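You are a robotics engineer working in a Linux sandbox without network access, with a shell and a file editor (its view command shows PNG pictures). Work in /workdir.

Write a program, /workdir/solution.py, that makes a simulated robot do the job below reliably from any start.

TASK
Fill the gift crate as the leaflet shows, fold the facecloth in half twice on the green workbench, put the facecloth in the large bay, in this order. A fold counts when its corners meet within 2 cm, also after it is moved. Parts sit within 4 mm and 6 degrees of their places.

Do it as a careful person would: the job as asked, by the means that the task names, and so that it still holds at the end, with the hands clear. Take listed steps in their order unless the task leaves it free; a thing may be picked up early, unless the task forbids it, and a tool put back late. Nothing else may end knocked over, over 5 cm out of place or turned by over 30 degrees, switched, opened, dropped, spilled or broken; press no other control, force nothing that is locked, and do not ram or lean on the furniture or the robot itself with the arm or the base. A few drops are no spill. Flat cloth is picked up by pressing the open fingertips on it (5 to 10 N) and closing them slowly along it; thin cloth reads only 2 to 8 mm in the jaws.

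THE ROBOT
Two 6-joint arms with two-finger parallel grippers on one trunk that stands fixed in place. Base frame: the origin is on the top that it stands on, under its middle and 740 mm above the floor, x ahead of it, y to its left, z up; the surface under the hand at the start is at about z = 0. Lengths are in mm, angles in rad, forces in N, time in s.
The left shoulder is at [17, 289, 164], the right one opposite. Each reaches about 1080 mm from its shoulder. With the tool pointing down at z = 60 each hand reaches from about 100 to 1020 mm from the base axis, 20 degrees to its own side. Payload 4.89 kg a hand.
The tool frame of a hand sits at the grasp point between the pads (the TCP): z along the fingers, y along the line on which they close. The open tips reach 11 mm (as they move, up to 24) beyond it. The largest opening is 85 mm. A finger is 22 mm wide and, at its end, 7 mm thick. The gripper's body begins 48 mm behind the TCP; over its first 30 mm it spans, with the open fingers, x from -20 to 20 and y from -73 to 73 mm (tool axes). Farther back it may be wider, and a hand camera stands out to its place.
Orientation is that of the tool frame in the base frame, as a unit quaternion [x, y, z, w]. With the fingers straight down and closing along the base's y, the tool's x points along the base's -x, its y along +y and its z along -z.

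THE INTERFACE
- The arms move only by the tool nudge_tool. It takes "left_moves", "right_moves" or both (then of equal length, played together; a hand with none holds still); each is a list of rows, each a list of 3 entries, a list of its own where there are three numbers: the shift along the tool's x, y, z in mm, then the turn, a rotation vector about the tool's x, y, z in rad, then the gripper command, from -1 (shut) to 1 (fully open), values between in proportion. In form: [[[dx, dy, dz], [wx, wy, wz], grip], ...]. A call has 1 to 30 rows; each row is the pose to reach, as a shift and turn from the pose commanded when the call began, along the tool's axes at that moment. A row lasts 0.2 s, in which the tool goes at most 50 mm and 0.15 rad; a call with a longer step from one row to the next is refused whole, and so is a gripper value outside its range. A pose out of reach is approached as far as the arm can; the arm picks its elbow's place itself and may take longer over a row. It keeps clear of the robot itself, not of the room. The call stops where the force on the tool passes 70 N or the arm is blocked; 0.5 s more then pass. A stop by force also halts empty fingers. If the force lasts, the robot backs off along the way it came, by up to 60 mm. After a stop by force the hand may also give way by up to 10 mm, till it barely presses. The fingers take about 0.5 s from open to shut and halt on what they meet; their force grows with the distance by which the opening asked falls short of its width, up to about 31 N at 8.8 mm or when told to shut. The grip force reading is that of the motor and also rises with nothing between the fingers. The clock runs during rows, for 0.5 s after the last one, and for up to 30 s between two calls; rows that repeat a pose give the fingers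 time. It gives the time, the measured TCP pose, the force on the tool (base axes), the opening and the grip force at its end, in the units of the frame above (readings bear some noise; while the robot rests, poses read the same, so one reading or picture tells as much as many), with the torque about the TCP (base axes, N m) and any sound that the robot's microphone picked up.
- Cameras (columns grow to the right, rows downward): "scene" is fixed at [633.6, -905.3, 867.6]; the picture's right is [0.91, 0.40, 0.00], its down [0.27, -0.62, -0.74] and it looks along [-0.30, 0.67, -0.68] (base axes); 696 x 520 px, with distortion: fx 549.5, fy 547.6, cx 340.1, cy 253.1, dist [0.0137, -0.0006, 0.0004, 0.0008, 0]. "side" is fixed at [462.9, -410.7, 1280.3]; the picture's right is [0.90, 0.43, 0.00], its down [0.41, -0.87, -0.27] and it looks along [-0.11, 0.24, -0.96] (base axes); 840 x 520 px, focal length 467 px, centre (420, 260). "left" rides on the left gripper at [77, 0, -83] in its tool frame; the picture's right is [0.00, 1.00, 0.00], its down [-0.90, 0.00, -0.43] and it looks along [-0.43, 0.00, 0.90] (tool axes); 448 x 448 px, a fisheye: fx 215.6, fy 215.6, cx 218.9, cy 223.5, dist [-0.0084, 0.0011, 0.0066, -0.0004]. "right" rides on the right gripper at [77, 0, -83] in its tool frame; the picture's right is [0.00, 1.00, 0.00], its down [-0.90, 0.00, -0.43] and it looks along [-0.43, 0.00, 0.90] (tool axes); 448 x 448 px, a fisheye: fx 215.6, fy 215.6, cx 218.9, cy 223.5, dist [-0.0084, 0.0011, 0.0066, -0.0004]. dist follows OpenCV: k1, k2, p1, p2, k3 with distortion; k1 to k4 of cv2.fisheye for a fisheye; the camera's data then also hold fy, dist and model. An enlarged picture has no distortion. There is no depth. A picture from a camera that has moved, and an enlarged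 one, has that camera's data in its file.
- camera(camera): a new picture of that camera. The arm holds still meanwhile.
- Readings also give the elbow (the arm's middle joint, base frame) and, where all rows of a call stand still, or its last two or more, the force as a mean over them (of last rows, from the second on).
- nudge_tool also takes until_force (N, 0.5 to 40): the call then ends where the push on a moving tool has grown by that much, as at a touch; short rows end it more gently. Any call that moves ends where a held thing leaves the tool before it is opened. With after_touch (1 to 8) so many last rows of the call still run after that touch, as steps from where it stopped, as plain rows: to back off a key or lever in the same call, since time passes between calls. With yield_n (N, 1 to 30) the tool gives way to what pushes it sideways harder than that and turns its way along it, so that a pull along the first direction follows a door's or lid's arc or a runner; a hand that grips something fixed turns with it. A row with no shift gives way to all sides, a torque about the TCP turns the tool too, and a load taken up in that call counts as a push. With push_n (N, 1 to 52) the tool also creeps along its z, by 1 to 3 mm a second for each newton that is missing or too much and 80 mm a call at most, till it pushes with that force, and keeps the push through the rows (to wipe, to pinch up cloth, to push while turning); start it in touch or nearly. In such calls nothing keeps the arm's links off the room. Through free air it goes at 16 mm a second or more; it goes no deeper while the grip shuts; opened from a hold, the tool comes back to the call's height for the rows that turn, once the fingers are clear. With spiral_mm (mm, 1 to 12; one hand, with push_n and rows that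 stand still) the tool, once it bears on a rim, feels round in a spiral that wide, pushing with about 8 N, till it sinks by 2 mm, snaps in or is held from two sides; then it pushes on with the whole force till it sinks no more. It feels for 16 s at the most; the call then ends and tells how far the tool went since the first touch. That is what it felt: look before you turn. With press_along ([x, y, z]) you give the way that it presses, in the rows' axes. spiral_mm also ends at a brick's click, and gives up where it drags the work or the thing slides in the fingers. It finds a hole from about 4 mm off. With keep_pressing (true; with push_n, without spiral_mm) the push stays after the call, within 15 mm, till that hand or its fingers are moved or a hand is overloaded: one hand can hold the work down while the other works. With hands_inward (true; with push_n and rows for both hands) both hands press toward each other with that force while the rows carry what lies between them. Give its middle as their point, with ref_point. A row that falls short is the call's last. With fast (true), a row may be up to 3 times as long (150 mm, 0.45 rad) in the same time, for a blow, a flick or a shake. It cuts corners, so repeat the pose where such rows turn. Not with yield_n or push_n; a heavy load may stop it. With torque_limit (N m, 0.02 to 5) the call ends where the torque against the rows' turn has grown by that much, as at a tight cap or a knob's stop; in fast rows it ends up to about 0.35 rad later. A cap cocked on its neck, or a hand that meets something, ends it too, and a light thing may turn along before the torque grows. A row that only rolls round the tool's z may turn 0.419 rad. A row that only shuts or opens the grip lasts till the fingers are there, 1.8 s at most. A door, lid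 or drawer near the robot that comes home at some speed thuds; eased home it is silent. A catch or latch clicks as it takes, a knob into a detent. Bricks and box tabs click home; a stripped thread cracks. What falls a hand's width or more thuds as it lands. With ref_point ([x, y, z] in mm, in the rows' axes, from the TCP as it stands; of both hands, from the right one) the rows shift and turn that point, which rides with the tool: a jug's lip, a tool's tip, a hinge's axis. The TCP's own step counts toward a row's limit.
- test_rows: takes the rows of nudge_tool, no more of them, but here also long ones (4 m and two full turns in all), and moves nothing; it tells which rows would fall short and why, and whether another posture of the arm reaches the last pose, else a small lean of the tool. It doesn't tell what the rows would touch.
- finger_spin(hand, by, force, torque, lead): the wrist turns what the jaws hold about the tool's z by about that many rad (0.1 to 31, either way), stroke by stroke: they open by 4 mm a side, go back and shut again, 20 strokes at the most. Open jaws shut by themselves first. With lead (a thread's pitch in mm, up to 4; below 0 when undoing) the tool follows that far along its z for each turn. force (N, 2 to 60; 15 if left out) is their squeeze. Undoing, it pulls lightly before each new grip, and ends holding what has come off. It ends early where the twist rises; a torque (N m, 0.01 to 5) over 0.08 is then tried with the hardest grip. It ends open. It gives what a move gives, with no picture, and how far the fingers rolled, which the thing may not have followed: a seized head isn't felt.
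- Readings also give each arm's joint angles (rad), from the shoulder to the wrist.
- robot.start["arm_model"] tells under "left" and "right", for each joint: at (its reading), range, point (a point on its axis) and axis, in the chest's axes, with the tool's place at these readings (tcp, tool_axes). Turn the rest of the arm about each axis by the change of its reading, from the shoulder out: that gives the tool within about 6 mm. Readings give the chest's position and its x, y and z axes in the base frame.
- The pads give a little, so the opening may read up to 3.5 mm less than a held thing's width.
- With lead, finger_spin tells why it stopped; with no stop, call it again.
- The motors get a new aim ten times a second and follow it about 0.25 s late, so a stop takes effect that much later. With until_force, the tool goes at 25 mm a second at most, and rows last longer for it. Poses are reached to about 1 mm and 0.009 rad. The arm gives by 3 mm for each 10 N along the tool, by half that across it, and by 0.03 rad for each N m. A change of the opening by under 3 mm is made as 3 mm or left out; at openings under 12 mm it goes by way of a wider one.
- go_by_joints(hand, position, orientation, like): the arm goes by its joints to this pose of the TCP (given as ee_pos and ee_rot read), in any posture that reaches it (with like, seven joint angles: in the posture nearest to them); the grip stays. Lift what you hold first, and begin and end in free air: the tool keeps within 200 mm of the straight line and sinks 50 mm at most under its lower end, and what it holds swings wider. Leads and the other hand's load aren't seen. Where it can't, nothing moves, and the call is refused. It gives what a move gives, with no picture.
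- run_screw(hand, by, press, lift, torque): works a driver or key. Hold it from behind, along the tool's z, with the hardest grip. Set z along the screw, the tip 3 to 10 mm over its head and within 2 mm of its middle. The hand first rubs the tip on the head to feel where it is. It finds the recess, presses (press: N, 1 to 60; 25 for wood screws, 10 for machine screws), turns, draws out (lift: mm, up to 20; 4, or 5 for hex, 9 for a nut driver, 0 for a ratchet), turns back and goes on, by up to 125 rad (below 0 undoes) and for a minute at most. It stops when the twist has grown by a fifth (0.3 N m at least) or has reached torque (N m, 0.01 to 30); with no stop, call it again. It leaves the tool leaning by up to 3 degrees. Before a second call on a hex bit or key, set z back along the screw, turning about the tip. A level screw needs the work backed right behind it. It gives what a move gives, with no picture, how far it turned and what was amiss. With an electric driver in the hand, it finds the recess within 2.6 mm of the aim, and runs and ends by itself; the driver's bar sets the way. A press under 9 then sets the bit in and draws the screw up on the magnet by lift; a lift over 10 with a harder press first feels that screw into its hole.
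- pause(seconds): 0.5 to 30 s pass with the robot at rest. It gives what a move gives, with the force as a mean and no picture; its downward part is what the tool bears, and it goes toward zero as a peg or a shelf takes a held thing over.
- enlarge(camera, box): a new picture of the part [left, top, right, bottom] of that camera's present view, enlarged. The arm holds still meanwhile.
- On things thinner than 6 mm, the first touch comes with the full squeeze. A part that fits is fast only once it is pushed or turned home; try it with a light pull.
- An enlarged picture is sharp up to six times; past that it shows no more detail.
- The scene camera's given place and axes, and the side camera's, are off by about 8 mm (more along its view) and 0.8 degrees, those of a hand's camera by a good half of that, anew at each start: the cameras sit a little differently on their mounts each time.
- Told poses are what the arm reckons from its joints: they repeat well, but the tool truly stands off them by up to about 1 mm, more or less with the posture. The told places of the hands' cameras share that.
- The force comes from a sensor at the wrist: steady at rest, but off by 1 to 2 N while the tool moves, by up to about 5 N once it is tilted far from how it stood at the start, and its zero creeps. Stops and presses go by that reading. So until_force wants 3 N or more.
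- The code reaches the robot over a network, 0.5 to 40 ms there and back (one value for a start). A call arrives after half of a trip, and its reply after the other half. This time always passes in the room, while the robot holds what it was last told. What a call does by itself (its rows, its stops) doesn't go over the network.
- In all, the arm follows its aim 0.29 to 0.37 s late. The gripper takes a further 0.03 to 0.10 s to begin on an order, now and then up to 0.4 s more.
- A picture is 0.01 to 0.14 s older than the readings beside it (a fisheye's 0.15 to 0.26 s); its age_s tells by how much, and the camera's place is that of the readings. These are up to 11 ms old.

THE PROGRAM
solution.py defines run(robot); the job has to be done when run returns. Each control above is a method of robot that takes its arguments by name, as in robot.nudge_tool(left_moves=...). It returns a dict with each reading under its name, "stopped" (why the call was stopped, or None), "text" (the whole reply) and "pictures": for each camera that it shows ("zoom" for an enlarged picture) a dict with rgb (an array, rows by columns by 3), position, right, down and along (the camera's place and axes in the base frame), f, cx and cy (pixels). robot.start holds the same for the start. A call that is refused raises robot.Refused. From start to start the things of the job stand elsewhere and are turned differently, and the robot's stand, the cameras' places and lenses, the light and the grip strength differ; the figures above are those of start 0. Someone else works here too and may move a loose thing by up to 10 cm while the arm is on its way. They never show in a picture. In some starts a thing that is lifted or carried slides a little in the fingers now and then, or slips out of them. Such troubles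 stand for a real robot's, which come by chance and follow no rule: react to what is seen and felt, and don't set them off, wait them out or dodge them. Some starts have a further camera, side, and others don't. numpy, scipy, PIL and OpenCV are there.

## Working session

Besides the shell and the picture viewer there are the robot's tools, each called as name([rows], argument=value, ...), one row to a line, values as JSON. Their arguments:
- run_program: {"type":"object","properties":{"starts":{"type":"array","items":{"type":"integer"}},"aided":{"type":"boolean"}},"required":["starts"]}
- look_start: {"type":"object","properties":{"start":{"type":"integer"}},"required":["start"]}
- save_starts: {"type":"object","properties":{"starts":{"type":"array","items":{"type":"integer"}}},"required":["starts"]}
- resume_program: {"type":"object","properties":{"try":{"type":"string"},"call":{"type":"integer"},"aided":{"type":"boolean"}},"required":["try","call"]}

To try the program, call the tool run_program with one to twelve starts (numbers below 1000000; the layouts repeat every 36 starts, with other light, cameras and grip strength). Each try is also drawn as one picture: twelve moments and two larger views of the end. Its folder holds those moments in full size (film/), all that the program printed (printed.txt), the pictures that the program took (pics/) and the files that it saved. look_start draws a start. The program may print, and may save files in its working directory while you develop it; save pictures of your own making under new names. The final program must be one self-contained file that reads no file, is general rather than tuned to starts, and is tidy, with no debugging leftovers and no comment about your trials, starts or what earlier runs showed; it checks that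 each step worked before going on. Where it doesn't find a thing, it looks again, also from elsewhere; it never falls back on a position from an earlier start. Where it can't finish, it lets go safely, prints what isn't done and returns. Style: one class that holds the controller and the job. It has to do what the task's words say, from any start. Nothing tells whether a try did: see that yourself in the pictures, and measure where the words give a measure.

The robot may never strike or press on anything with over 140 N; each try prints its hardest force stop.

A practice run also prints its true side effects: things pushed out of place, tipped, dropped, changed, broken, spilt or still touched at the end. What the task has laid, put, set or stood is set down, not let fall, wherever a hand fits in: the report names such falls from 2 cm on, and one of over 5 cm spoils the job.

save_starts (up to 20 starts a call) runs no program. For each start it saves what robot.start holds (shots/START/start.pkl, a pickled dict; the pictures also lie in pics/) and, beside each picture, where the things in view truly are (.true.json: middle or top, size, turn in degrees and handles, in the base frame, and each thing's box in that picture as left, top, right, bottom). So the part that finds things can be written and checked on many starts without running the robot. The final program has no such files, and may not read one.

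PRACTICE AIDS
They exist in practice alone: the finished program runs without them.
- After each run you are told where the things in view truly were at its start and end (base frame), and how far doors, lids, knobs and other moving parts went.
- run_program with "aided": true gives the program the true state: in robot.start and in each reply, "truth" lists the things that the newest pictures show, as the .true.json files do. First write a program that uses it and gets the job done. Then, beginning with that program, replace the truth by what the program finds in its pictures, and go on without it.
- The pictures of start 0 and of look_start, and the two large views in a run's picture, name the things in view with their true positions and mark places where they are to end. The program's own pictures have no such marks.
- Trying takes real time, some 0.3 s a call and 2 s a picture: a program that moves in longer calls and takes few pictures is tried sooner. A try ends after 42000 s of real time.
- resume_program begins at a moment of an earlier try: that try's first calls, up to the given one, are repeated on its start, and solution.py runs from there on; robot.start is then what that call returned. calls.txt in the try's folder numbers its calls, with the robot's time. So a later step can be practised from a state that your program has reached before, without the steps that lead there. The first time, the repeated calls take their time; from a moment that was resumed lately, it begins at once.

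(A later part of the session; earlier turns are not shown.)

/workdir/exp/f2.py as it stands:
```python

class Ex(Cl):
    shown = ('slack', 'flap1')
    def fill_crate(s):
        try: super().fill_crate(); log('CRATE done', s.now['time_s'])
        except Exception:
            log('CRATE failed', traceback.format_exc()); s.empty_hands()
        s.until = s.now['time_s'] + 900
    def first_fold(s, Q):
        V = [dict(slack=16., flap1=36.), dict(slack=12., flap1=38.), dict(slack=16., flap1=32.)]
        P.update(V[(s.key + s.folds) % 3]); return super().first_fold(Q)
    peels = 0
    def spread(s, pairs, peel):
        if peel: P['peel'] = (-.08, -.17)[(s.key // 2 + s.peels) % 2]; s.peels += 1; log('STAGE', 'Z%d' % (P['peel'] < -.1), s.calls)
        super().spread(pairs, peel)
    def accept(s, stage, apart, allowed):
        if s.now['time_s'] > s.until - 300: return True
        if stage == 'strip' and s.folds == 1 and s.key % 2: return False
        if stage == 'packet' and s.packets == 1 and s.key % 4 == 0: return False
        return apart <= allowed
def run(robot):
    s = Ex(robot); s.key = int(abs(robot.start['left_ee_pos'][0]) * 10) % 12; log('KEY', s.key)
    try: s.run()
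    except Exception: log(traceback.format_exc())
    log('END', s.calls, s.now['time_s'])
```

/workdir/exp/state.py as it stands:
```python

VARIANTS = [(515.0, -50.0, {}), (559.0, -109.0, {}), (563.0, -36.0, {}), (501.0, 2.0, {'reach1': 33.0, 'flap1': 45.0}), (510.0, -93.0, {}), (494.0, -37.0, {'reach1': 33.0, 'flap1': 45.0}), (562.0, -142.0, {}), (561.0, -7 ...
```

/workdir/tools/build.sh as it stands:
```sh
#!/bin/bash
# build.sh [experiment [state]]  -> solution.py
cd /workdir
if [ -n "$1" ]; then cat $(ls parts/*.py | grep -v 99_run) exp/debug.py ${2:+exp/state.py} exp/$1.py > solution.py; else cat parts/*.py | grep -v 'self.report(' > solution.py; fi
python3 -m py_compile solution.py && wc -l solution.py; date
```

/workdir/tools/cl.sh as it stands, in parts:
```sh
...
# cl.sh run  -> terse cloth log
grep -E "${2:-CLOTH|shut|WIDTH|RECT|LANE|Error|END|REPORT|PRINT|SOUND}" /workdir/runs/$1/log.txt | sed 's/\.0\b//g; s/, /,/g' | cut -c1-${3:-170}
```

run_program(starts=[2,10,13,14,17,20,21,24,27,30,37,61], aided=true)

```text
start 2: the program ran to its end; ended at 1530 s after 786 calls; force stops 0; side effects: none; picture: runs/054_start2/film.png
truly, at the start (base frame, mm): pine gift crate middle [516.0, -31.0, 20.0], turned 78.0 degrees; long divider middle [500.0, -233.0, 26.0], turned 180.0 degrees; short divider middle [599.0, -290.0, 26.0], turned 90.0 degrees; short divider middle [533.0, -290.0, 26.0], turned 90.0 degrees; short divider middle [467.0, -290.0, 26.0], turned 90.0 degrees; short divider middle [401.0, -290.0, 26.0], turned 90.0 degrees; pink serum bottle middle [299.0, -336.0, 19.0], turned 94.0 degrees; teal toner flask middle [572.0, -514.0, 48.0], turned 75.0 degrees; orange sun lotion bottle middle [667.0, -449.0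, 43.0], turned 83.0 degrees; purple night cream jar middle [572.0, -428.0, 36.0], turned -107.0 degrees; blue cleanser bottle middle [550.0, -360.0, 47.0], turned -180.0 degrees; facecloth middle [513.0, 338.0, 25.0], its own corners [[485.0, 275.0, 6.0], [567.0, 337.0, 3.0], [532.0, 495.0, 3.0], [461.0, 271.0, 3.0]], 29% lying open; green workbench top [300.0, 30.0, 0.0], turned 90.0 degrees; large bay top [542.0, -37.0, 5.0], turned 78.0 degrees; board of gift parts middle [500.0, -330.0, 8.0], turned 90.0 degrees; gift set leaflet middle [189.0, -76.0, 133.0], turned 82.0 degrees
truly, at the end (base frame, mm): pine gift crate middle [515.0, -27.0, 20.0], turned 77.0 degrees; long divider middle [445.0, -11.0, 23.0], turned -103.0 degrees; short divider middle [437.0, 68.0, 23.0], turned -13.0 degrees; short divider middle [426.0, 19.0, 23.0], turned -13.0 degrees; short divider middle [404.0, -78.0, 23.0], turned 167.0 degrees; short divider middle [415.0, -29.0, 23.0], turned 167.0 degrees; pink serum bottle middle [399.0, -101.0, 47.0], turned -94.0 degrees; teal toner flask middle [410.0, -54.0, 53.0], turned 168.0 degrees; orange sun lotion bottle middle [421.0, -6.0, 48.0], turned 169.0 degrees; purple night cream jar middle [432.0, 44.0, 33.0], turned 10.0 degrees; blue cleanser bottle middle [442.0, 92.0, 44.0], turned -105.0 degrees; facecloth middle [443.0, 278.0, 6.0], its own corners [[540.0, 165.0, 17.0], [279.0, 267.0, 12.0], [280.0, 261.0, 6.0], [559.0, 158.0, 9.0]], 52% lying open; green workbench top [300.0, 30.0, 0.0], turned 90.0 degrees; large bay top [542.0, -33.0, 5.0], turned 77.0 degrees; board of directory parts middle [312.0, 480.0, -192.0], turned 90.0 degrees; gift set leaflet middle [240.0, -127.0, 133.0], turned 90.0 degrees

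start 10: the program ran to its end; ended at 1006 s after 546 calls; force stops 0; side effects: none; picture: runs/054_start10/film.png
truly, at the start (base frame, mm): pine gift crate middle [568.0, -4.0, 20.0], turned 92.0 degrees; long divider middle [550.0, -183.0, 26.0], turned 180.0 degrees; short divider middle [649.0, -240.0, 26.0], turned 90.0 degrees; short divider middle [583.0, -240.0, 26.0], turned 90.0 degrees; short divider middle [517.0, -240.0, 26.0], turned 90.0 degrees; short divider middle [451.0, -240.0, 26.0], turned 90.0 degrees; pink serum bottle middle [309.0, -291.0, 42.0], turned -103.0 degrees; teal toner flask middle [353.0, -440.0, 48.0], turned -94.0 degrees; orange sun lotion bottle middle [530.0, -466.0, 20.0], turned 177.0 degrees; purple night cream jar middle [456.0, -443.0, 21.0], turned -1.0 degrees; blue cleanser bottle middle [600.0, -310.0, 47.0], turned 180.0 degrees; facecloth middle [581.0, 328.0, 23.0], its own corners [[520.0, 277.0, 3.0], [619.0, 304.0, 3.0], [641.0, 460.0, 3.0], [464.0, 312.0, 3.0]], 31% lying open; green workbench top [350.0, 80.0, 0.0], turned 90.0 degrees; large bay top [595.0, -3.0, 5.0], turned 92.0 degrees; board of gift parts middle [550.0, -280.0, 8.0], turned 90.0 degrees; gift set leaflet middle [227.0, -20.0, 133.0], turned 71.0 degrees
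truly, at the end (base frame, mm): pine gift crate middle [568.0, -3.0, 20.0], turned 92.0 degrees; long divider middle [496.0, -6.0, 23.0], turned -88.0 degrees; short divider middle [470.0, 19.0, 23.0], turned 2.0 degrees; short divider middle [469.0, 68.0, 23.0], turned -178.0 degrees; short divider middle [473.0, -32.0, 23.0], turned 2.0 degrees; short divider middle [474.0, -81.0, 23.0], turned 2.0 degrees; pink serum bottle middle [474.0, -106.0, 47.0], turned -20.0 degrees; teal toner flask middle [473.0, -56.0, 53.0], turned 46.0 degrees; orange sun lotion bottle middle [471.0, -5.0, 48.0], turned 134.0 degrees; purple night cream jar middle [470.0, 43.0, 33.0], turned -82.0 degrees; blue cleanser bottle middle [468.0, 92.0, 44.0], turned -81.0 degrees; facecloth middle [362.0, 405.0, 13.0], its own corners [[320.0, 200.0, 15.0], [402.0, 413.0, 3.0], [322.0, 556.0, 3.0], [490.0, 394.0, 7.0]], 41% lying open; green workbench top [350.0, 80.0, 0.0], turned 90.0 degrees; large bay top [595.0, -2.0, 5.0], turned 92.0 degrees

start 13: the program ran to its end; ended at 858 s after 496 calls; force stops 0; side effects: none; picture: runs/054_start13/film.png
truly, at the start (base frame, mm): pine gift crate middle [569.0, 7.0, 20.0], turned 86.0 degrees; long divider middle [712.0, -335.0, 18.0], turned 97.0 degrees; short divider middle [649.0, -240.0, 26.0], turned 90.0 degrees; short divider middle [583.0, -240.0, 26.0], turned 90.0 degrees; short divider middle [517.0, -240.0, 26.0], turned 90.0 degrees; short divider middle [451.0, -240.0, 26.0], turned 90.0 degrees; pink serum bottle middle [358.0, -455.0, 42.0], turned -145.0 degrees; teal toner flask middle [390.0, -267.0, 48.0], turned -16.0 degrees; orange sun lotion bottle middle [353.0, -385.0,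 43.0], turned -86.0 degrees; purple night cream jar middle [533.0, -386.0, 36.0], turned 26.0 degrees; blue cleanser bottle middle [600.0, -310.0, 47.0], turned -180.0 degrees; facecloth middle [558.0, 339.0, 23.0], its own corners [[534.0, 273.0, 3.0], [615.0, 329.0, 3.0], [590.0, 486.0, 3.0], [476.0, 270.0, 4.0]], 30% lying open; green workbench top [350.0, 80.0, 0.0], turned 90.0 degrees; large bay top [596.0, 5.0, 5.0], turned 86.0 degrees; board of gift parts middle [550.0, -280.0, 8.0], turned 90.0 degrees
truly, at the end (base frame, mm): pine gift crate middle [568.0, 9.0, 20.0], turned 86.0 degrees; long divider middle [497.0, 15.0, 23.0], turned -94.0 degrees; short divider middle [473.0, 42.0, 23.0], turned -3.0 degrees; short divider middle [470.0, -8.0, 23.0], turned -3.0 degrees; short divider middle [466.0, -58.0, 23.0], turned -3.0 degrees; short divider middle [478.0, 91.0, 23.0], turned -3.0 degrees; pink serum bottle middle [465.0, -84.0, 47.0], turned 16.0 degrees; teal toner flask middle [468.0, -33.0, 53.0], turned 77.0 degrees; orange sun lotion bottle middle [473.0, 17.0, 48.0], turned 29.0 degrees; purple night cream jar middle [476.0, 67.0, 33.0], turned 115.0 degrees; blue cleanser bottle middle [478.0, 116.0, 44.0], turned -90.0 degrees; facecloth middle [593.0, 11.0, 18.0], its own corners [[522.0, 76.0, 26.0], [528.0, 86.0, 8.0], [524.0, 81.0, 13.0], [534.0, 95.0, 20.0]], 26% lying open; green workbench top [350.0, 80.0, 0.0], turned 90.0 degrees; large bay top [595.0, 7.0, 5.0], turned 86.0 degrees

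start 14: the program ran to its end; ended at 1173 s after 622 calls; force stops 0; side effects: none; picture: runs/054_start14/film.png
truly, at the start (base frame, mm): pine gift crate middle [510.0, -41.0, 20.0], turned 91.0 degrees; long divider middle [500.0, -233.0, 26.0], turned 180.0 degrees; short divider middle [599.0, -290.0, 26.0], turned 90.0 degrees; short divider middle [533.0, -290.0, 26.0], turned 90.0 degrees; short divider middle [467.0, -290.0, 26.0], turned 90.0 degrees; short divider middle [401.0, -290.0, 26.0], turned 90.0 degrees; pink serum bottle middle [357.0, -459.0, 42.0], turned 162.0 degrees; teal toner flask middle [662.0, -292.0, 48.0], turned 54.0 degrees; orange sun lotion bottle middle [681.0, -428.0, 43.0], turned -166.0 degrees; purple night cream jar middle [333.0, -268.0, 28.0], turned -8.0 degrees; blue cleanser bottle middle [550.0, -360.0, 47.0], turned -180.0 degrees; facecloth middle [395.0, 276.0, 26.0], its own corners [[366.0, 212.0, 3.0], [447.0, 270.0, 3.0], [424.0, 430.0, 3.0], [349.0, 212.0, 3.0]], 29% lying open; green workbench top [300.0, 30.0, 0.0], turned 90.0 degrees; large bay top [537.0, -41.0, 5.0], turned 91.0 degrees; board of gift parts middle [500.0, -330.0, 8.0], turned 90.0 degrees; gift set leaflet middle [190.0, -69.0, 133.0], turned 88.0 degrees
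truly, at the end (base frame, mm): pine gift crate middle [508.0, -39.0, 20.0], turned 91.0 degrees; long divider middle [436.0, -40.0, 23.0], turned -89.0 degrees; short divider middle [410.0, 34.0, 23.0], turned 1.0 degrees; short divider middle [412.0, -116.0, 23.0], turned 1.0 degrees; short divider middle [411.0, -66.0, 23.0], turned -179.0 degrees; short divider middle [410.0, -16.0, 23.0], turned -179.0 degrees; pink serum bottle middle [413.0, -142.0, 47.0], turned -71.0 degrees; teal toner flask middle [412.0, -90.0, 53.0], turned 136.0 degrees; orange sun lotion bottle middle [411.0, -40.0, 48.0], turned -68.0 degrees; purple night cream jar middle [410.0, 9.0, 33.0], turned 80.0 degrees; blue cleanser bottle middle [409.0, 59.0, 44.0], turned -87.0 degrees; facecloth middle [533.0, -32.0, 19.0], its own corners [[457.0, 36.0, 18.0], [459.0, 25.0, 13.0], [457.0, 26.0, 8.0], [457.0, 34.0, 29.0]], 26% lying open; green workbench top [300.0, 30.0, 0.0], turned 90.0 degrees; large bay top [535.0, -39.0, 5.0], turned 91.0 degrees; board of gift parts middle [500.0, -330.0, 8.0], turned 90.0 degrees

start 17: the program ran to its end; ended at 1359 s after 715 calls; force stops 0; side effects: none; picture: runs/054_start17/film.png
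truly, at the start (base frame, mm): pine gift crate middle [562.0, -142.0, 20.0], turned 87.0 degrees; long divider middle [476.0, -608.0, 18.0], turned 162.0 degrees; short divider middle [649.0, -390.0, 26.0], turned 90.0 degrees; short divider middle [583.0, -390.0, 26.0], turned 90.0 degrees; short divider middle [517.0, -390.0, 26.0], turned 90.0 degrees; short divider middle [451.0, -390.0, 26.0], turned 90.0 degrees; pink serum bottle middle [319.0, -455.0, 42.0], turned 150.0 degrees; teal toner flask middle [669.0, -625.0, 48.0], turned -161.0 degrees; orange sun lotion bottle middle [658.0, -450.0, 51.0], turned -174.0 degrees; purple night cream jar middle [500.0, -460.0, 36.0], turned 180.0 degrees; blue cleanser bottle middle [600.0, -460.0, 47.0], turned 180.0 degrees; facecloth middle [530.0, 206.0, 24.0], its own corners [[522.0, 131.0, 3.0], [588.0, 218.0, 3.0], [510.0, 361.0, 3.0], [496.0, 124.0, 3.0]], 30% lying open; green workbench top [350.0, -70.0, 0.0], turned 90.0 degrees; large bay top [589.0, -143.0, 5.0], turned 87.0 degrees; board of gift parts middle [550.0, -430.0, 8.0], turned 90.0 degrees; gift set leaflet middle [268.0, -194.0, 133.0], turned 93.0 degrees
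truly, at the end (base frame, mm): pine gift crate middle [562.0, -142.0, 20.0], turned 87.0 degrees; long divider middle [491.0, -138.0, 23.0], turned -93.0 degrees; short divider middle [470.0, -62.0, 23.0], turned 177.0 degrees; short divider middle [468.0, -112.0, 23.0], turned 177.0 degrees; short divider middle [464.0, -162.0, 23.0], turned 177.0 degrees; short divider middle [461.0, -212.0, 23.0], turned 177.0 degrees; pink serum bottle middle [460.0, -237.0, 47.0], turned -86.0 degrees; teal toner flask middle [464.0, -187.0, 53.0], turned 22.0 degrees; orange sun lotion bottle middle [466.0, -138.0, 48.0], turned -84.0 degrees; purple night cream jar middle [469.0, -87.0, 33.0], turned -64.0 degrees; blue cleanser bottle middle [471.0, -37.0, 44.0], turned -82.0 degrees; facecloth middle [590.0, -142.0, 19.0], its own corners [[516.0, -65.0, 24.0], [520.0, -79.0, 8.0], [518.0, -78.0, 13.0], [521.0, -66.0, 19.0]], 27% lying open; green workbench top [350.0, -70.0, 0.0], turned 90.0 degrees; large bay top [589.0, -143.0, 5.0], turned 87.0 degrees; board of gift parts middle [550.0, -430.0, 8.0], turned 90.0 degrees

start 20: the program ran to its end; ended at 1536 s after 595 calls; force stops 0; side effects: none; picture: runs/054_start20/film.png
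truly, at the start (base frame, mm): pine gift crate middle [507.0, -56.0, 20.0], turned 91.0 degrees; long divider middle [500.0, -233.0, 26.0], turned 180.0 degrees; short divider middle [599.0, -290.0, 26.0], turned 90.0 degrees; short divider middle [533.0, -290.0, 26.0], turned 90.0 degrees; short divider middle [467.0, -290.0, 26.0], turned 90.0 degrees; short divider middle [401.0, -290.0, 26.0], turned 90.0 degrees; pink serum bottle middle [697.0, -359.0, 19.0], turned 92.0 degrees; teal toner flask middle [236.0, -476.0, 48.0], turned 33.0 degrees; orange sun lotion bottle middle [566.0, -494.0, 43.0], turned 138.0 degrees; purple night cream jar middle [434.0, -431.0, 36.0], turned 44.0 degrees; blue cleanser bottle middle [550.0, -360.0, 47.0], turned -180.0 degrees; facecloth middle [453.0, 341.0, 26.0], its own corners [[423.0, 279.0, 3.0], [501.0, 338.0, 3.0], [479.0, 498.0, 3.0], [408.0, 271.0, 3.0]], 28% lying open; green workbench top [300.0, 30.0, 0.0], turned 90.0 degrees; large bay top [534.0, -55.0, 5.0], turned 91.0 degrees; board of gift parts middle [500.0, -330.0, 8.0], turned 90.0 degrees
truly, at the end (base frame, mm): pine gift crate middle [507.0, -56.0, 20.0], turned 91.0 degrees; long divider middle [405.0, -325.0, 31.0], turned -137.0 degrees; short divider middle [599.0, -290.0, 26.0], turned 90.0 degrees; short divider middle [533.0, -290.0, 26.0], turned 90.0 degrees; short divider middle [469.0, -287.0, 26.0], turned 90.0 degrees; short divider middle [399.0, -283.0, 26.0], turned 90.0 degrees; pink serum bottle middle [697.0, -359.0, 19.0], turned 92.0 degrees; teal toner flask middle [236.0, -476.0, 48.0], turned 33.0 degrees; orange sun lotion bottle middle [566.0, -494.0, 43.0], turned 138.0 degrees; purple night cream jar middle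 [434.0, -431.0, 36.0], turned 44.0 degrees; blue cleanser bottle middle [550.0, -360.0, 47.0], turned 180.0 degrees; facecloth middle [534.0, -55.0, 19.0], its own corners [[463.0, 9.0, 8.0], [464.0, 15.0, 27.0], [466.0, 24.0, 19.0], [466.0, 13.0, 15.0]], 26% lying open; green workbench top [300.0, 30.0, 0.0], turned 90.0 degrees; large bay top [534.0, -55.0, 5.0], turned 91.0 degrees; board of gift parts middle [500.0, -330.0, 8.0], turned 90.0 degrees

start 21: the program ran to its end; ended at 1705 s after 825 calls; force stops 0; side effects: none; picture: runs/054_start21/film.png
truly, at the start (base frame, mm): pine gift crate middle [496.0, -58.0, 20.0], turned 91.0 degrees; long divider middle [500.0, -233.0, 26.0], turned 180.0 degrees; short divider middle [599.0, -290.0, 26.0], turned 90.0 degrees; short divider middle [533.0, -290.0, 26.0], turned 90.0 degrees; short divider middle [467.0, -290.0, 26.0], turned 90.0 degrees; short divider middle [401.0, -290.0, 26.0], turned 90.0 degrees; pink serum bottle middle [395.0, -511.0, 42.0], turned -135.0 degrees; teal toner flask middle [310.0, -489.0, 48.0], turned -170.0 degrees; orange sun lotion bottle middle [610.0, -379.0, 51.0], turned -31.0 degrees; purple night cream jar middle [534.0, -520.0, 28.0], turned -1.0 degrees; blue cleanser bottle middle [550.0, -360.0, 47.0], turned -180.0 degrees; facecloth middle [412.0, 285.0, 25.0], its own corners [[384.0, 222.0, 6.0], [466.0, 284.0, 3.0], [430.0, 443.0, 3.0], [362.0, 217.0, 3.0]], 29% lying open; green workbench top [300.0, 30.0, 0.0], turned 90.0 degrees; large bay top [523.0, -57.0, 5.0], turned 91.0 degrees; board of gift parts middle [500.0, -330.0, 8.0], turned 90.0 degrees
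truly, at the end (base frame, mm): pine gift crate middle [493.0, -58.0, 20.0], turned 91.0 degrees; long divider middle [421.0, -60.0, 23.0], turned -89.0 degrees; short divider middle [395.0, 15.0, 23.0], turned 0.0 degrees; short divider middle [398.0, -134.0, 23.0], turned 1.0 degrees; short divider middle [397.0, -84.0, 23.0], turned -179.0 degrees; short divider middle [396.0, -35.0, 23.0], turned 0.0 degrees; pink serum bottle middle [399.0, -159.0, 47.0], turned 51.0 degrees; teal toner flask middle [399.0, -109.0, 53.0], turned -35.0 degrees; orange sun lotion bottle middle [397.0, -61.0, 48.0], turned 58.0 degrees; purple night cream jar middle [396.0, -10.0, 33.0], turned 104.0 degrees; blue cleanser bottle middle [396.0, 41.0, 44.0], turned -96.0 degrees; facecloth middle [520.0, -46.0, 18.0], its own corners [[450.0, 18.0, 13.0], [450.0, 31.0, 17.0], [448.0, 17.0, 25.0], [445.0, 17.0, 8.0]], 27% lying open; green workbench top [300.0, 30.0, 0.0], turned 90.0 degrees; large bay top [520.0, -58.0, 5.0], turned 91.0 degrees; board of gift parts middle [507.0, -329.0, 8.0], turned 89.0 degrees

start 24: the program ran to its end; ended at 1376 s after 693 calls; force stops 0; side effects: none; picture: runs/054_start24/film.png
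truly, at the start (base frame, mm): pine gift crate middle [540.0, -10.0, 20.0], turned 90.0 degrees; long divider middle [550.0, -183.0, 26.0], turned 180.0 degrees; short divider middle [649.0, -240.0, 26.0], turned 90.0 degrees; short divider middle [583.0, -240.0, 26.0], turned 90.0 degrees; short divider middle [517.0, -240.0, 26.0], turned 90.0 degrees; short divider middle [451.0, -240.0, 26.0], turned 90.0 degrees; pink serum bottle middle [708.0, -371.0, 42.0], turned -160.0 degrees; teal toner flask middle [713.0, -221.0, 48.0], turned 0.0 degrees; orange sun lotion bottle middle [663.0, -440.0, 43.0], turned -53.0 degrees; purple night cream jar middle [378.0, -456.0, 28.0], turned 125.0 degrees; blue cleanser bottle middle [600.0, -310.0, 47.0], turned -180.0 degrees; facecloth middle [454.0, 352.0, 24.0], its own corners [[447.0, 275.0, 3.0], [510.0, 358.0, 3.0], [438.0, 508.0, 3.0], [423.0, 268.0, 3.0]], 30% lying open; green workbench top [350.0, 80.0, 0.0], turned 90.0 degrees; large bay top [567.0, -10.0, 5.0], turned 90.0 degrees; board of gift parts middle [550.0, -280.0, 8.0], turned 90.0 degrees; gift set leaflet middle [238.0, -45.0, 133.0], turned 108.0 degrees
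truly, at the end (base frame, mm): pine gift crate middle [540.0, -10.0, 20.0], turned 90.0 degrees; long divider middle [469.0, -10.0, 23.0], turned -90.0 degrees; short divider middle [443.0, 65.0, 23.0], turned 180.0 degrees; short divider middle [444.0, 15.0, 23.0], turned 0.0 degrees; short divider middle [444.0, -35.0, 23.0], turned 0.0 degrees; short divider middle [444.0, -85.0, 23.0], turned 0.0 degrees; pink serum bottle middle [444.0, -109.0, 47.0], turned -77.0 degrees; teal toner flask middle [446.0, -58.0, 53.0], turned 100.0 degrees; orange sun lotion bottle middle [443.0, -10.0, 48.0], turned 45.0 degrees; purple night cream jar middle [444.0, 39.0, 33.0], turned -106.0 degrees; blue cleanser bottle middle [445.0, 90.0, 44.0], turned -80.0 degrees; facecloth middle [466.0, 226.0, 12.0], its own corners [[580.0, 186.0, 3.0], [319.0, 179.0, 3.0], [403.0, 249.0, 21.0], [630.0, 265.0, 3.0]], 45% lying open; green workbench top [350.0, 80.0, 0.0], turned 90.0 degrees; large bay top [567.0, -10.0, 5.0], turned 90.0 degrees; gift set leaflet middle [237.0, -49.0, 133.0], turned 107.0 degrees

start 27: the program ran to its end; ended at 1567 s after 597 calls; force stops 0; side effects: none; picture: runs/054_start27/film.png
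truly, at the start (base frame, mm): pine gift crate middle [566.0, 8.0, 20.0], turned 79.0 degrees; long divider middle [550.0, -183.0, 26.0], turned 180.0 degrees; short divider middle [649.0, -240.0, 26.0], turned 90.0 degrees; short divider middle [583.0, -240.0, 26.0], turned 90.0 degrees; short divider middle [517.0, -240.0, 26.0], turned 90.0 degrees; short divider middle [451.0, -240.0, 26.0], turned 90.0 degrees; pink serum bottle middle [721.0, -348.0, 42.0], turned 18.0 degrees; teal toner flask middle [470.0, -387.0, 56.0], turned 104.0 degrees; orange sun lotion bottle middle [519.0, -299.0, 51.0], turned 103.0 degrees; purple night cream jar middle [637.0, -453.0, 28.0], turned 173.0 degrees; blue cleanser bottle middle [600.0, -310.0, 47.0], turned 180.0 degrees; facecloth middle [498.0, 372.0, 25.0], its own corners [[482.0, 307.0, 3.0], [551.0, 383.0, 3.0], [478.0, 514.0, 3.0], [460.0, 291.0, 3.0]], 29% lying open; green workbench top [350.0, 80.0, 0.0], turned 90.0 degrees; large bay top [593.0, 3.0, 5.0], turned 79.0 degrees; board of gift parts middle [550.0, -280.0, 8.0], turned 90.0 degrees
truly, at the end (base frame, mm): pine gift crate middle [565.0, 7.0, 20.0], turned 79.0 degrees; long divider middle [495.0, 20.0, 23.0], turned -101.0 degrees; short divider middle [465.0, 1.0, 23.0], turned -12.0 degrees; short divider middle [583.0, -240.0, 26.0], turned 90.0 degrees; short divider middle [517.0, -240.0, 26.0], turned 90.0 degrees; short divider middle [455.0, -48.0, 23.0], turned -12.0 degrees; pink serum bottle middle [721.0, -348.0, 42.0], turned 18.0 degrees; teal toner flask middle [470.0, -387.0, 56.0], turned 104.0 degrees; orange sun lotion bottle middle [519.0, -299.0, 51.0], turned 103.0 degrees; purple night cream jar middle [637.0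, -453.0, 28.0], turned 173.0 degrees; blue cleanser bottle middle [600.0, -310.0, 47.0], turned 180.0 degrees; facecloth middle [588.0, 4.0, 19.0], its own corners [[530.0, 87.0, 17.0], [529.0, 75.0, 13.0], [529.0, 85.0, 8.0], [532.0, 87.0, 28.0]], 26% lying open; green workbench top [350.0, 80.0, 0.0], turned 90.0 degrees; large bay top [591.0, 1.0, 5.0], turned 79.0 degrees; board of gift parts middle [550.0, -280.0, 8.0], turned 90.0 degrees

start 30: the program ran to its end; ended at 1126 s after 609 calls; force stops 0; side effects: none; picture: runs/054_start30/film.png
truly, at the start (base frame, mm): pine gift crate middle [490.0, -110.0, 20.0], turned 90.0 degrees; long divider middle [500.0, -283.0, 26.0], turned 180.0 degrees; short divider middle [599.0, -340.0, 26.0], turned 90.0 degrees; short divider middle [533.0, -340.0, 26.0], turned 90.0 degrees; short divider middle [467.0, -340.0, 26.0], turned 90.0 degrees; short divider middle [401.0, -340.0, 26.0], turned 90.0 degrees; pink serum bottle middle [312.0, -406.0, 42.0], turned 0.0 degrees; teal toner flask middle [688.0, -261.0, 48.0], turned 151.0 degrees; orange sun lotion bottle middle [553.0, -559.0, 20.0], turned 4.0 degrees; purple night cream jar middle [427.0, -558.0, 28.0], turned -54.0 degrees; blue cleanser bottle middle [550.0, -410.0, 47.0], turned -180.0 degrees; facecloth middle [449.0, 218.0, 24.0], its own corners [[412.0, 163.0, 3.0], [500.0, 203.0, 3.0], [498.0, 369.0, 3.0], [384.0, 162.0, 3.0]], 30% lying open; green workbench top [300.0, -20.0, 0.0], turned 90.0 degrees; large bay top [517.0, -110.0, 5.0], turned 90.0 degrees; gift set leaflet middle [194.0, -136.0, 133.0], turned 87.0 degrees; board of gift parts middle [500.0, -380.0, 8.0], turned 90.0 degrees
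truly, at the end (base frame, mm): pine gift crate middle [490.0, -109.0, 20.0], turned 90.0 degrees; long divider middle [418.0, -108.0, 23.0], turned -90.0 degrees; short divider middle [393.0, -83.0, 23.0], turned -180.0 degrees; short divider middle [393.0, -34.0, 23.0], turned 180.0 degrees; short divider middle [394.0, -183.0, 23.0], turned 180.0 degrees; short divider middle [393.0, -134.0, 23.0], turned -180.0 degrees; pink serum bottle middle [394.0, -210.0, 47.0], turned 114.0 degrees; teal toner flask middle [395.0, -159.0, 53.0], turned -111.0 degrees; orange sun lotion bottle middle [394.0, -106.0, 48.0], turned 80.0 degrees; purple night cream jar middle [394.0, -60.0, 33.0], turned 78.0 degrees; blue cleanser bottle middle [393.0, -8.0, 44.0], turned -68.0 degrees; facecloth middle [511.0, -109.0, 18.0], its own corners [[440.0, -32.0, 13.0], [439.0, -46.0, 13.0], [441.0, -44.0, 8.0], [443.0, -40.0, 29.0]], 27% lying open; green workbench top [300.0, -20.0, 0.0], turned 90.0 degrees; large bay top [517.0, -109.0, 5.0], turned 90.0 degrees; gift set leaflet middle [190.0, -138.0, 133.0], turned 87.0 degrees

start 37: the program ran to its end; ended at 1056 s after 611 calls; force stops 0; side effects: none; picture: runs/054_start37/film.png
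truly, at the start (base frame, mm): pine gift crate middle [558.0, 5.0, 20.0], turned 95.0 degrees; long divider middle [550.0, -183.0, 26.0], turned 180.0 degrees; short divider middle [649.0, -240.0, 26.0], turned 90.0 degrees; short divider middle [583.0, -240.0, 26.0], turned 90.0 degrees; short divider middle [517.0, -240.0, 26.0], turned 90.0 degrees; short divider middle [451.0, -240.0, 26.0], turned 90.0 degrees; pink serum bottle middle [649.0, -473.0, 42.0], turned 16.0 degrees; teal toner flask middle [743.0, -223.0, 48.0], turned -59.0 degrees; orange sun lotion bottle middle [569.0, -470.0, 20.0], turned 175.0 degrees; purple night cream jar middle [413.0, -454.0, 28.0], turned -86.0 degrees; blue cleanser bottle middle [600.0, -310.0, 47.0], turned 180.0 degrees; facecloth middle [524.0, 361.0, 23.0], its own corners [[501.0, 292.0, 3.0], [582.0, 357.0, 3.0], [535.0, 511.0, 3.0], [458.0, 282.0, 3.0]], 30% lying open; green workbench top [350.0, 80.0, 0.0], turned 90.0 degrees; large bay top [585.0, 8.0, 5.0], turned 95.0 degrees; board of gift parts middle [550.0, -280.0, 8.0], turned 90.0 degrees; gift set leaflet middle [236.0, -42.0, 133.0], turned 76.0 degrees
truly, at the end (base frame, mm): pine gift crate middle [560.0, 6.0, 20.0], turned 95.0 degrees; long divider middle [489.0, 0.0, 23.0], turned -85.0 degrees; short divider middle [461.0, 23.0, 23.0], turned 5.0 degrees; short divider middle [458.0, 73.0, 23.0], turned -176.0 degrees; short divider middle [470.0, -76.0, 23.0], turned 5.0 degrees; short divider middle [465.0, -26.0, 23.0], turned 4.0 degrees; pink serum bottle middle [472.0, -102.0, 47.0], turned 128.0 degrees; teal toner flask middle [470.0, -51.0, 53.0], turned 29.0 degrees; orange sun lotion bottle middle [463.0, -1.0, 48.0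], turned 104.0 degrees; purple night cream jar middle [461.0, 48.0, 33.0], turned 35.0 degrees; blue cleanser bottle middle [456.0, 98.0, 44.0], turned -78.0 degrees; facecloth middle [586.0, 10.0, 18.0], its own corners [[510.0, 83.0, 16.0], [519.0, 81.0, 12.0], [515.0, 66.0, 8.0], [513.0, 80.0, 30.0]], 26% lying open; green workbench top [350.0, 80.0, 0.0], turned 90.0 degrees; large bay top [587.0, 9.0, 5.0], turned 95.0 degrees; board of gift parts middle [550.0, -280.0, 8.0], turned 90.0 degrees

start 61: the program ran to its end; ended at 367 s after 166 calls; force stops 0; side effects: gift long is still touched; picture: runs/054_start61/film.png
truly, at the start (base frame, mm): pine gift crate middle [511.0, -44.0, 20.0], turned 90.0 degrees; long divider middle [553.0, -515.0, 18.0], turned -19.0 degrees; short divider middle [599.0, -290.0, 26.0], turned 90.0 degrees; short divider middle [533.0, -290.0, 26.0], turned 90.0 degrees; short divider middle [467.0, -290.0, 26.0], turned 90.0 degrees; short divider middle [401.0, -290.0, 26.0], turned 90.0 degrees; pink serum bottle middle [322.0, -355.0, 42.0], turned -130.0 degrees; teal toner flask middle [253.0, -453.0, 48.0], turned -1.0 degrees; orange sun lotion bottle middle [673.0, -362.0, 43.0], turned -174.0 degrees; purple night cream jar middle [451.0, -419.0, 36.0], turned -63.0 degrees; blue cleanser bottle middle [550.0, -360.0, 47.0], turned 180.0 degrees; facecloth middle [423.0, 347.0, 24.0], its own corners [[392.0, 289.0, 7.0], [480.0, 341.0, 3.0], [455.0, 502.0, 3.0], [370.0, 283.0, 3.0]], 30% lying open; green workbench top [300.0, 30.0, 0.0], turned 90.0 degrees; large bay top [538.0, -44.0, 5.0], turned 90.0 degrees; board of gift parts middle [500.0, -330.0, 8.0], turned 90.0 degrees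; gift set leaflet middle [189.0, -101.0, 133.0], turned 90.0 degrees
truly, at the end (base frame, mm): pine gift crate middle [492.0, -534.0, 385.0], turned 0.0 degrees; long divider middle [488.0, -462.0, 399.0], turned 0.0 degrees; short divider middle [599.0, -290.0, 26.0], turned 90.0 degrees; short divider middle [533.0, -290.0, 26.0], turned 90.0 degrees; short divider middle [467.0, -290.0, 26.0], turned 90.0 degrees; short divider middle [401.0, -290.0, 26.0], turned 90.0 degrees; pink serum bottle middle [322.0, -355.0, 42.0], turned -130.0 degrees; teal toner flask middle [253.0, -453.0, 48.0], turned -1.0 degrees; orange sun lotion bottle middle [673.0, -362.0, 43.0], turned -174.0 degrees; purple night cream jar middle [451.0, -419.0, 36.0], turned -63.0 degrees; blue cleanser bottle middle [550.0, -360.0, 47.0], turned 180.0 degrees; facecloth middle [423.0, 347.0, 24.0], its own corners [[392.0, 289.0, 7.0], [480.0, 341.0, 3.0], [455.0, 502.0, 3.0], [370.0, 283.0, 3.0]], 30% lying open; green workbench top [300.0, 30.0, 0.0], turned 90.0 degrees; large bay top [497.0, -560.0, 369.0], turned 0.0 degrees; board of gift parts middle [500.0, -330.0, 8.0], turned 90.0 degrees
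```

```bash
cd /workdir; for s in 2 10 13 14 17 20 21 24 27 30 37 61; do echo "== $s $(grep -h '^KEY' runs/054_start$s/log.txt)"; grep -E "^(PRINT|CRATE|SOUND|TimeoutError|.*Error:|LEAFLET MOVED)" runs/054_start$s/log.txt | sed 's/PRINT Trying again: /! /' | cut -c1-110 | uniq -c | head -16; done; sort -n /tmp/a.txt | sed 's/reopen \[1, 1, 1\] out of bay True away/ok/' | grep -v "sp \[1, 1\] f1 unfold 1 ok.* back" | cut -c1-200
```

```text
== 2 KEY 2
      1 CRATE done 580.3
      1 ! the hands cannot take the facecloth where it lies
      1 ! the facecloth does not lie as it did
      1 ! the arms were stopped: stopped in row 11 (left hand): the held thing left the tool; the commanded pose is no
      1 ! the fingers do not hold the facecloth
      1 TimeoutError: time
== 10 KEY 8
      1 CRATE done 532.0
      2 ! the fingers do not hold the facecloth
     31 ! no clear way for the right arm
      1 PRINT Stopped: the facecloth could not be folded neatly
      2 PRINT While tidying up: no clear way for the right arm
      1 PRINT Not done: fold the facecloth and put it in the large bay
== 13 KEY 1
      1 CRATE done 468.2
      1 PRINT The job is done.
== 14 KEY 1
      1 CRATE done 493.8
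      1 ! the hands cannot take the facecloth where it lies
      1 ! the fingers do not hold the facecloth
      1 ! the hands cannot take the facecloth where it lies
      1 PRINT The job is done.
== 17 KEY 7
      1 SOUND 276 heard: thud
      1 ! the right arm was stopped: stopped in row 7 (right hand): the held thing left the tool; the commanded pose i
      1 ! the teal flask is not seen in its place
      5 ! the purple jar was not found
      1 CRATE done 905.9
      1 PRINT The job is done.
== 20 KEY 8
      2 ! the long divider cannot be made out in the fingers
      1 ! the long divider is no longer where it was seen
      1 ! the right arm was stopped: it cannot get there
      1 ! no clear way for the right arm
      1 ! the long divider is no longer where it was seen
      6 ! the long divider was not found
      1 CRATE failed Traceback (most recent call last):
      1 RuntimeError: the long divider is not in its place
      1 ! the facecloth does not lie as it did
      1 PRINT The job is done.
== 21 KEY 8
      1 ! the right arm was stopped: stopped in row 4 (right hand): the held thing left the tool; the commanded pose i
      1 ! the fingers did not get the short divider
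      1 ! the right arm was stopped: stopped in row 4 (right hand): the held thing left the tool; the commanded pose i
     10 ! there is no room to take the short divider
      1 ! the pink bottle is no longer where it was seen
      1 SOUND 395 heard: thud
      1 ! the right arm was stopped: stopped in row 10 (right hand): the held thing left the tool; the commanded pose 
      1 ! the pink bottle is not seen in its place
      1 SOUND 416 heard: thud
      1 ! the right arm was stopped: stopped in row 6 (right hand): the held thing left the tool; the commanded pose i
      1 ! the pink bottle is not seen in its place
      1 CRATE done 1005.6
      1 ! the facecloth does not lie as it did
      1 ! the arms were stopped: stopped in row 4 (right hand): the held thing left the tool; the commanded pose is no
      1 PRINT The job is done.
== 24 KEY 0
      1 CRATE done 438.5
      1 ! the facecloth does not lie as it did
      5 ! the fingers do not hold the facecloth
      1 TimeoutError: time
== 27 KEY 5
     12 ! the short divider was not found
      1 CRATE failed Traceback (most recent call last):
      1 RuntimeError: the short divider is not in its place
      1 PRINT The job is done.
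== 30 KEY 3
      1 ! the fingers did not get the short divider
      1 ! there is no room to take the short divider
      1 CRATE done 566.8
      2 PRINT out of reach
      1 PRINT The job is done.
== 37 KEY 6
      1 ! the right arm was stopped: stopped in row 10 (right hand): the held thing left the tool; the commanded pose 
      1 ! the crate is no longer where it was seen
      1 ! the fingers did not get the purple jar
      1 ! the purple jar is no longer where it was seen
      1 CRATE done 718.7
      1 ! no clear way for the left arm
      1 PRINT The job is done.
== 61 KEY 4
      1 ! the long divider was not found
      1 ! no clear way for the left arm
      1 CRATE failed Traceback (most recent call last):
      3 KeyError: 'crate'
```

```bash
cd /workdir; python3 tools/rp.py 054
```

```text
2: .28 Sd .8 F1 .49 
    strip 16/32 true (-1,-4)(-22,2) seen (-4,1)(-21,3) apart 4 stray 4 | F2 .25 packet (-2,-3)(-8,1)(-9,-5) MAX 10 seen 13 | Ay .24 bay (-2,-5)(-8,3)(-8,-2) MAX 9 seen 63 | .26 Tg .38 Z1 Pl .68 F1 !the hands cannot take the face .68 Sd .8 F1 .49 
    strip 12/38 true (-6,-12)(-16,-5) seen (-8,0)(-14,-6) apart 7 stray 12 | Z0 Pl .87 F1 !the facecloth does not lie as  .38 Sd !the arms were stopped: stopped .19 Tg .22 Z1 Pl !the fingers do not hold the fa .31 Z0 Pl .79 Sd .81 F1
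10: .31 Sd .81 F1 .49 
    strip 16/32 true (-4,-4)(-20,2) seen (-4,-3)(-16,3) apart 5 stray 5 | F2 .25 packet (-4,-2)(-12,-1)(-9,-7) MAX 12 seen 12 | Rn .35 Z0 Pl .36 Sd .36 Z1 Pl !the fingers do not hold the fa .4 Z0 Pl !the fingers do not hold the fa !no clear way for the right arm !no clear way for the right arm !no clear way for the right arm !no clear way for the right arm !no clear way for the right arm !no clear way for the right arm !no clear way for the right arm !no clear way for the right arm !no clear way for the right arm !no clear way for the right arm !no clear way for the right arm !no clear way for the right arm !no clear way for the right arm !no clear way for the right arm !no clear way for the right arm !no clear way for the right arm !no clear way for the right arm !no clear way for the right arm !no clear way for the right arm !no clear way for the right arm !no clear way for the right arm !no clear way for the right arm !no clear way for the right arm !no clear way for the right arm !no clear way for the right arm !no clear way for the right arm !no clear way for the right arm !no clear way for the right arm !no clear way for the right arm !no clear way for the right arm !no clear way for the right arm !acecloth could not be folded n !up: no clear way for the right !up: no clear way for the right
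13: .3 Sd .78 F1 .5 
    strip 12/38 true (-7,-7)(-20,6) seen (-6,-9)(-27,13) apart 15 stray 7 | Z0 Pl .99 F1 .49 
    strip 16/32 true (1,-1)(-14,-4) seen (1,1)(-16,-6) apart 6 stray 8 | F2 .25 packet (0,0)(-15,-8)(2,-5) MAX 17 seen 20 | Ay .25 bay (5,4)(-9,-5)(10,5) MAX 22 seen 22 |
14: .29 Sd .76 F1 .5 
    strip 12/38 true (-7,-10)(-14,2) seen (-7,-10)(-20,13) apart 13 stray 12 | Z0 Pl .89 F1 .42 
    strip 16/32 true (-8,-49)(-14,-47) seen (-5,-8)(-18,0) apart 9 stray 2 | Z1 Pl !the hands cannot take the face .42 Z0 Pl .38 Z1 Pl !the fingers do not hold the fa .38 Z0 Pl .7 F1 !the hands cannot take the face .71 Sd .79 F1 .5 
    strip 12/38 true (-6,-8)(-16,0) seen (-7,-9)(-15,-2) apart 11 stray 5 | F2 .26 packet (-6,-5)(-17,-7)(-12,-7) MAX 18 seen 22 | Ay .25 bay (1,-2)(-10,0)(-8,0) MAX 11 seen 3 |
17: .3 Sd .76 F1 .49 
    strip 12/38 true (-5,-7)(-12,1) seen (-4,-7)(-11,1) apart 8 stray 3 | Z1 Pl .99 F1 .49 
    strip 16/32 true (-3,-3)(-21,-4) seen (-3,1)(-18,-8) apart 7 stray 5 | F2 .26 packet (-2,-2)(-15,-6)(-12,-3) MAX 15 seen 24 | Ay .25 bay (-1,2)(-13,0)(-14,5) MAX 14 seen 1 |
20: .28 Sd .67 F1 .5 
    strip 16/32 true (4,-20)(-26,-2) seen (-1,-1)(-25,0) apart 5 stray 3 | F2 .26 packet (4,-20)(-7,0)(-13,1) MAX 27 seen 15 | Rn .37 Z0 Pl .46 Sd .79 F1 .49 
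    strip 16/36 true (-4,-8)(-18,-11) seen (-5,-2)(-17,-11) apart 10 stray 7 | F2 .26 packet (-4,-8)(-6,4)(9,8) MAX 21 seen 15 | Ay .24 !the facecloth does not lie as  .26 Tg .28 Z1 Pl .79 F1 .48 
    strip 12/38 true (-7,-9)(-16,0) seen (-6,-7)(-10,-5) apart 10 stray 8 | F2 .26 packet (-7,-6)(-18,-10)(-11,-8) MAX 20 seen 24 | Ay .25 bay (-4,-3)(-15,-3)(-6,-1) MAX 15 seen 4 |
21: .29 Sd .74 F1 .49 
    strip 16/32 true (4,-11)(-18,0) seen (-1,-12)(-20,-1) apart 12 stray 3 | F2 .25 packet (3,-10)(-13,-4)(-13,-8) MAX 16 seen 16 | Rn .5 Z0 Pl .91 F1 !the facecloth does not lie as  .5 Z1 Pl !the arms were stopped: stopped .5 Tg .37 Z0 Pl .83 F1 .5 
    strip 12/38 true (-5,-7)(-17,-4) seen (-6,-10)(-14,-5) apart 11 stray 4 | F2 .26 packet (-6,-7)(-16,-8)(10,-7) MAX 25 seen 25 | Ay .25 bay (-1,-5)(-14,-5)(0,-3) MAX 14 seen 15 |
24: .29 Sd .69 F1 .49 
    strip 16/36 true (-13,-6)(-18,6) seen (-11,-4)(-10,13) apart 16 stray 9 | F2 .25 packet (-12,-5)(-20,-1)(0,-6) MAX 20 seen 18 | Rn .34 Z0 Pl .38 Sd .42 Z1 Pl .65 F1 .49 
    strip 12/38 true (-10,-8)(-20,-1) seen (-9,-6)(-17,-4) apart 10 stray 5 | F2 .25 packet (-9,-6)(-16,-3)(-12,-5) MAX 16 seen 23 | Ay .25 !the facecloth does not lie as  .26 Tg .28 Z0 Pl !the fingers do not hold the fa .3 Z1 Pl !the fingers do not hold the fa .33 Tg .28 Z0 Pl .38 Z1 Pl !the fingers do not hold the fa .45 Z0 Pl !the fingers do not hold the fa .46 Tg .43 Z1 Pl !the fingers do not hold the fa
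27: .28 Sd .74 Sd .77 F1 .49 
    strip 16/32 true (-1,0)(-24,-3) seen (1,-2)(-21,-3) apart 3 stray 3 | Z0 Pl .89 Sd .84 F1 .49 
    strip 16/36 true (-7,-5)(-19,1) seen (-7,-6)(-20,1) apart 9 stray 4 | F2 .26 packet (-8,-4)(-19,-3)(-17,-6) MAX 19 seen 20 | Ay .24 bay (10,-2)(-2,-1)(-3,-2) MAX 12 seen 3 |
30: .3 Sd .72 F1 .49 
    strip 16/36 true (-3,-7)(-16,3) seen (-2,-9)(-19,0) apart 8 stray 6 | Z1 Pl .93 F1 .52 
    strip 12/38 true (-16,53)(-15,19) seen (-12,17)(-19,24) apart 24 stray 6 | Z0 Pl .97 F1 .49 
    strip 16/32 true (-3,-2)(-14,2) seen (-5,2)(-15,2) apart 5 stray 6 | F2 .25 packet (-3,-1)(-16,-2)(-9,-8) MAX 16 seen 22 | Ay ! ! .25 bay (2,2)(-12,1)(-4,-2) MAX 14 seen 8 |
37: .3 Sd .75 F1 .48 
    strip 16/36 true (-9,-3)(-18,3) seen (-7,-2)(-14,5) apart 6 stray 5 | F2 .25 packet (-9,-3)(-15,3)(-14,-5) MAX 15 seen 18 | Ay !no clear way for the left arm .25 Ay .25 bay (-15,-5)(-17,4)(-14,1) MAX 17 seen 5 |
```

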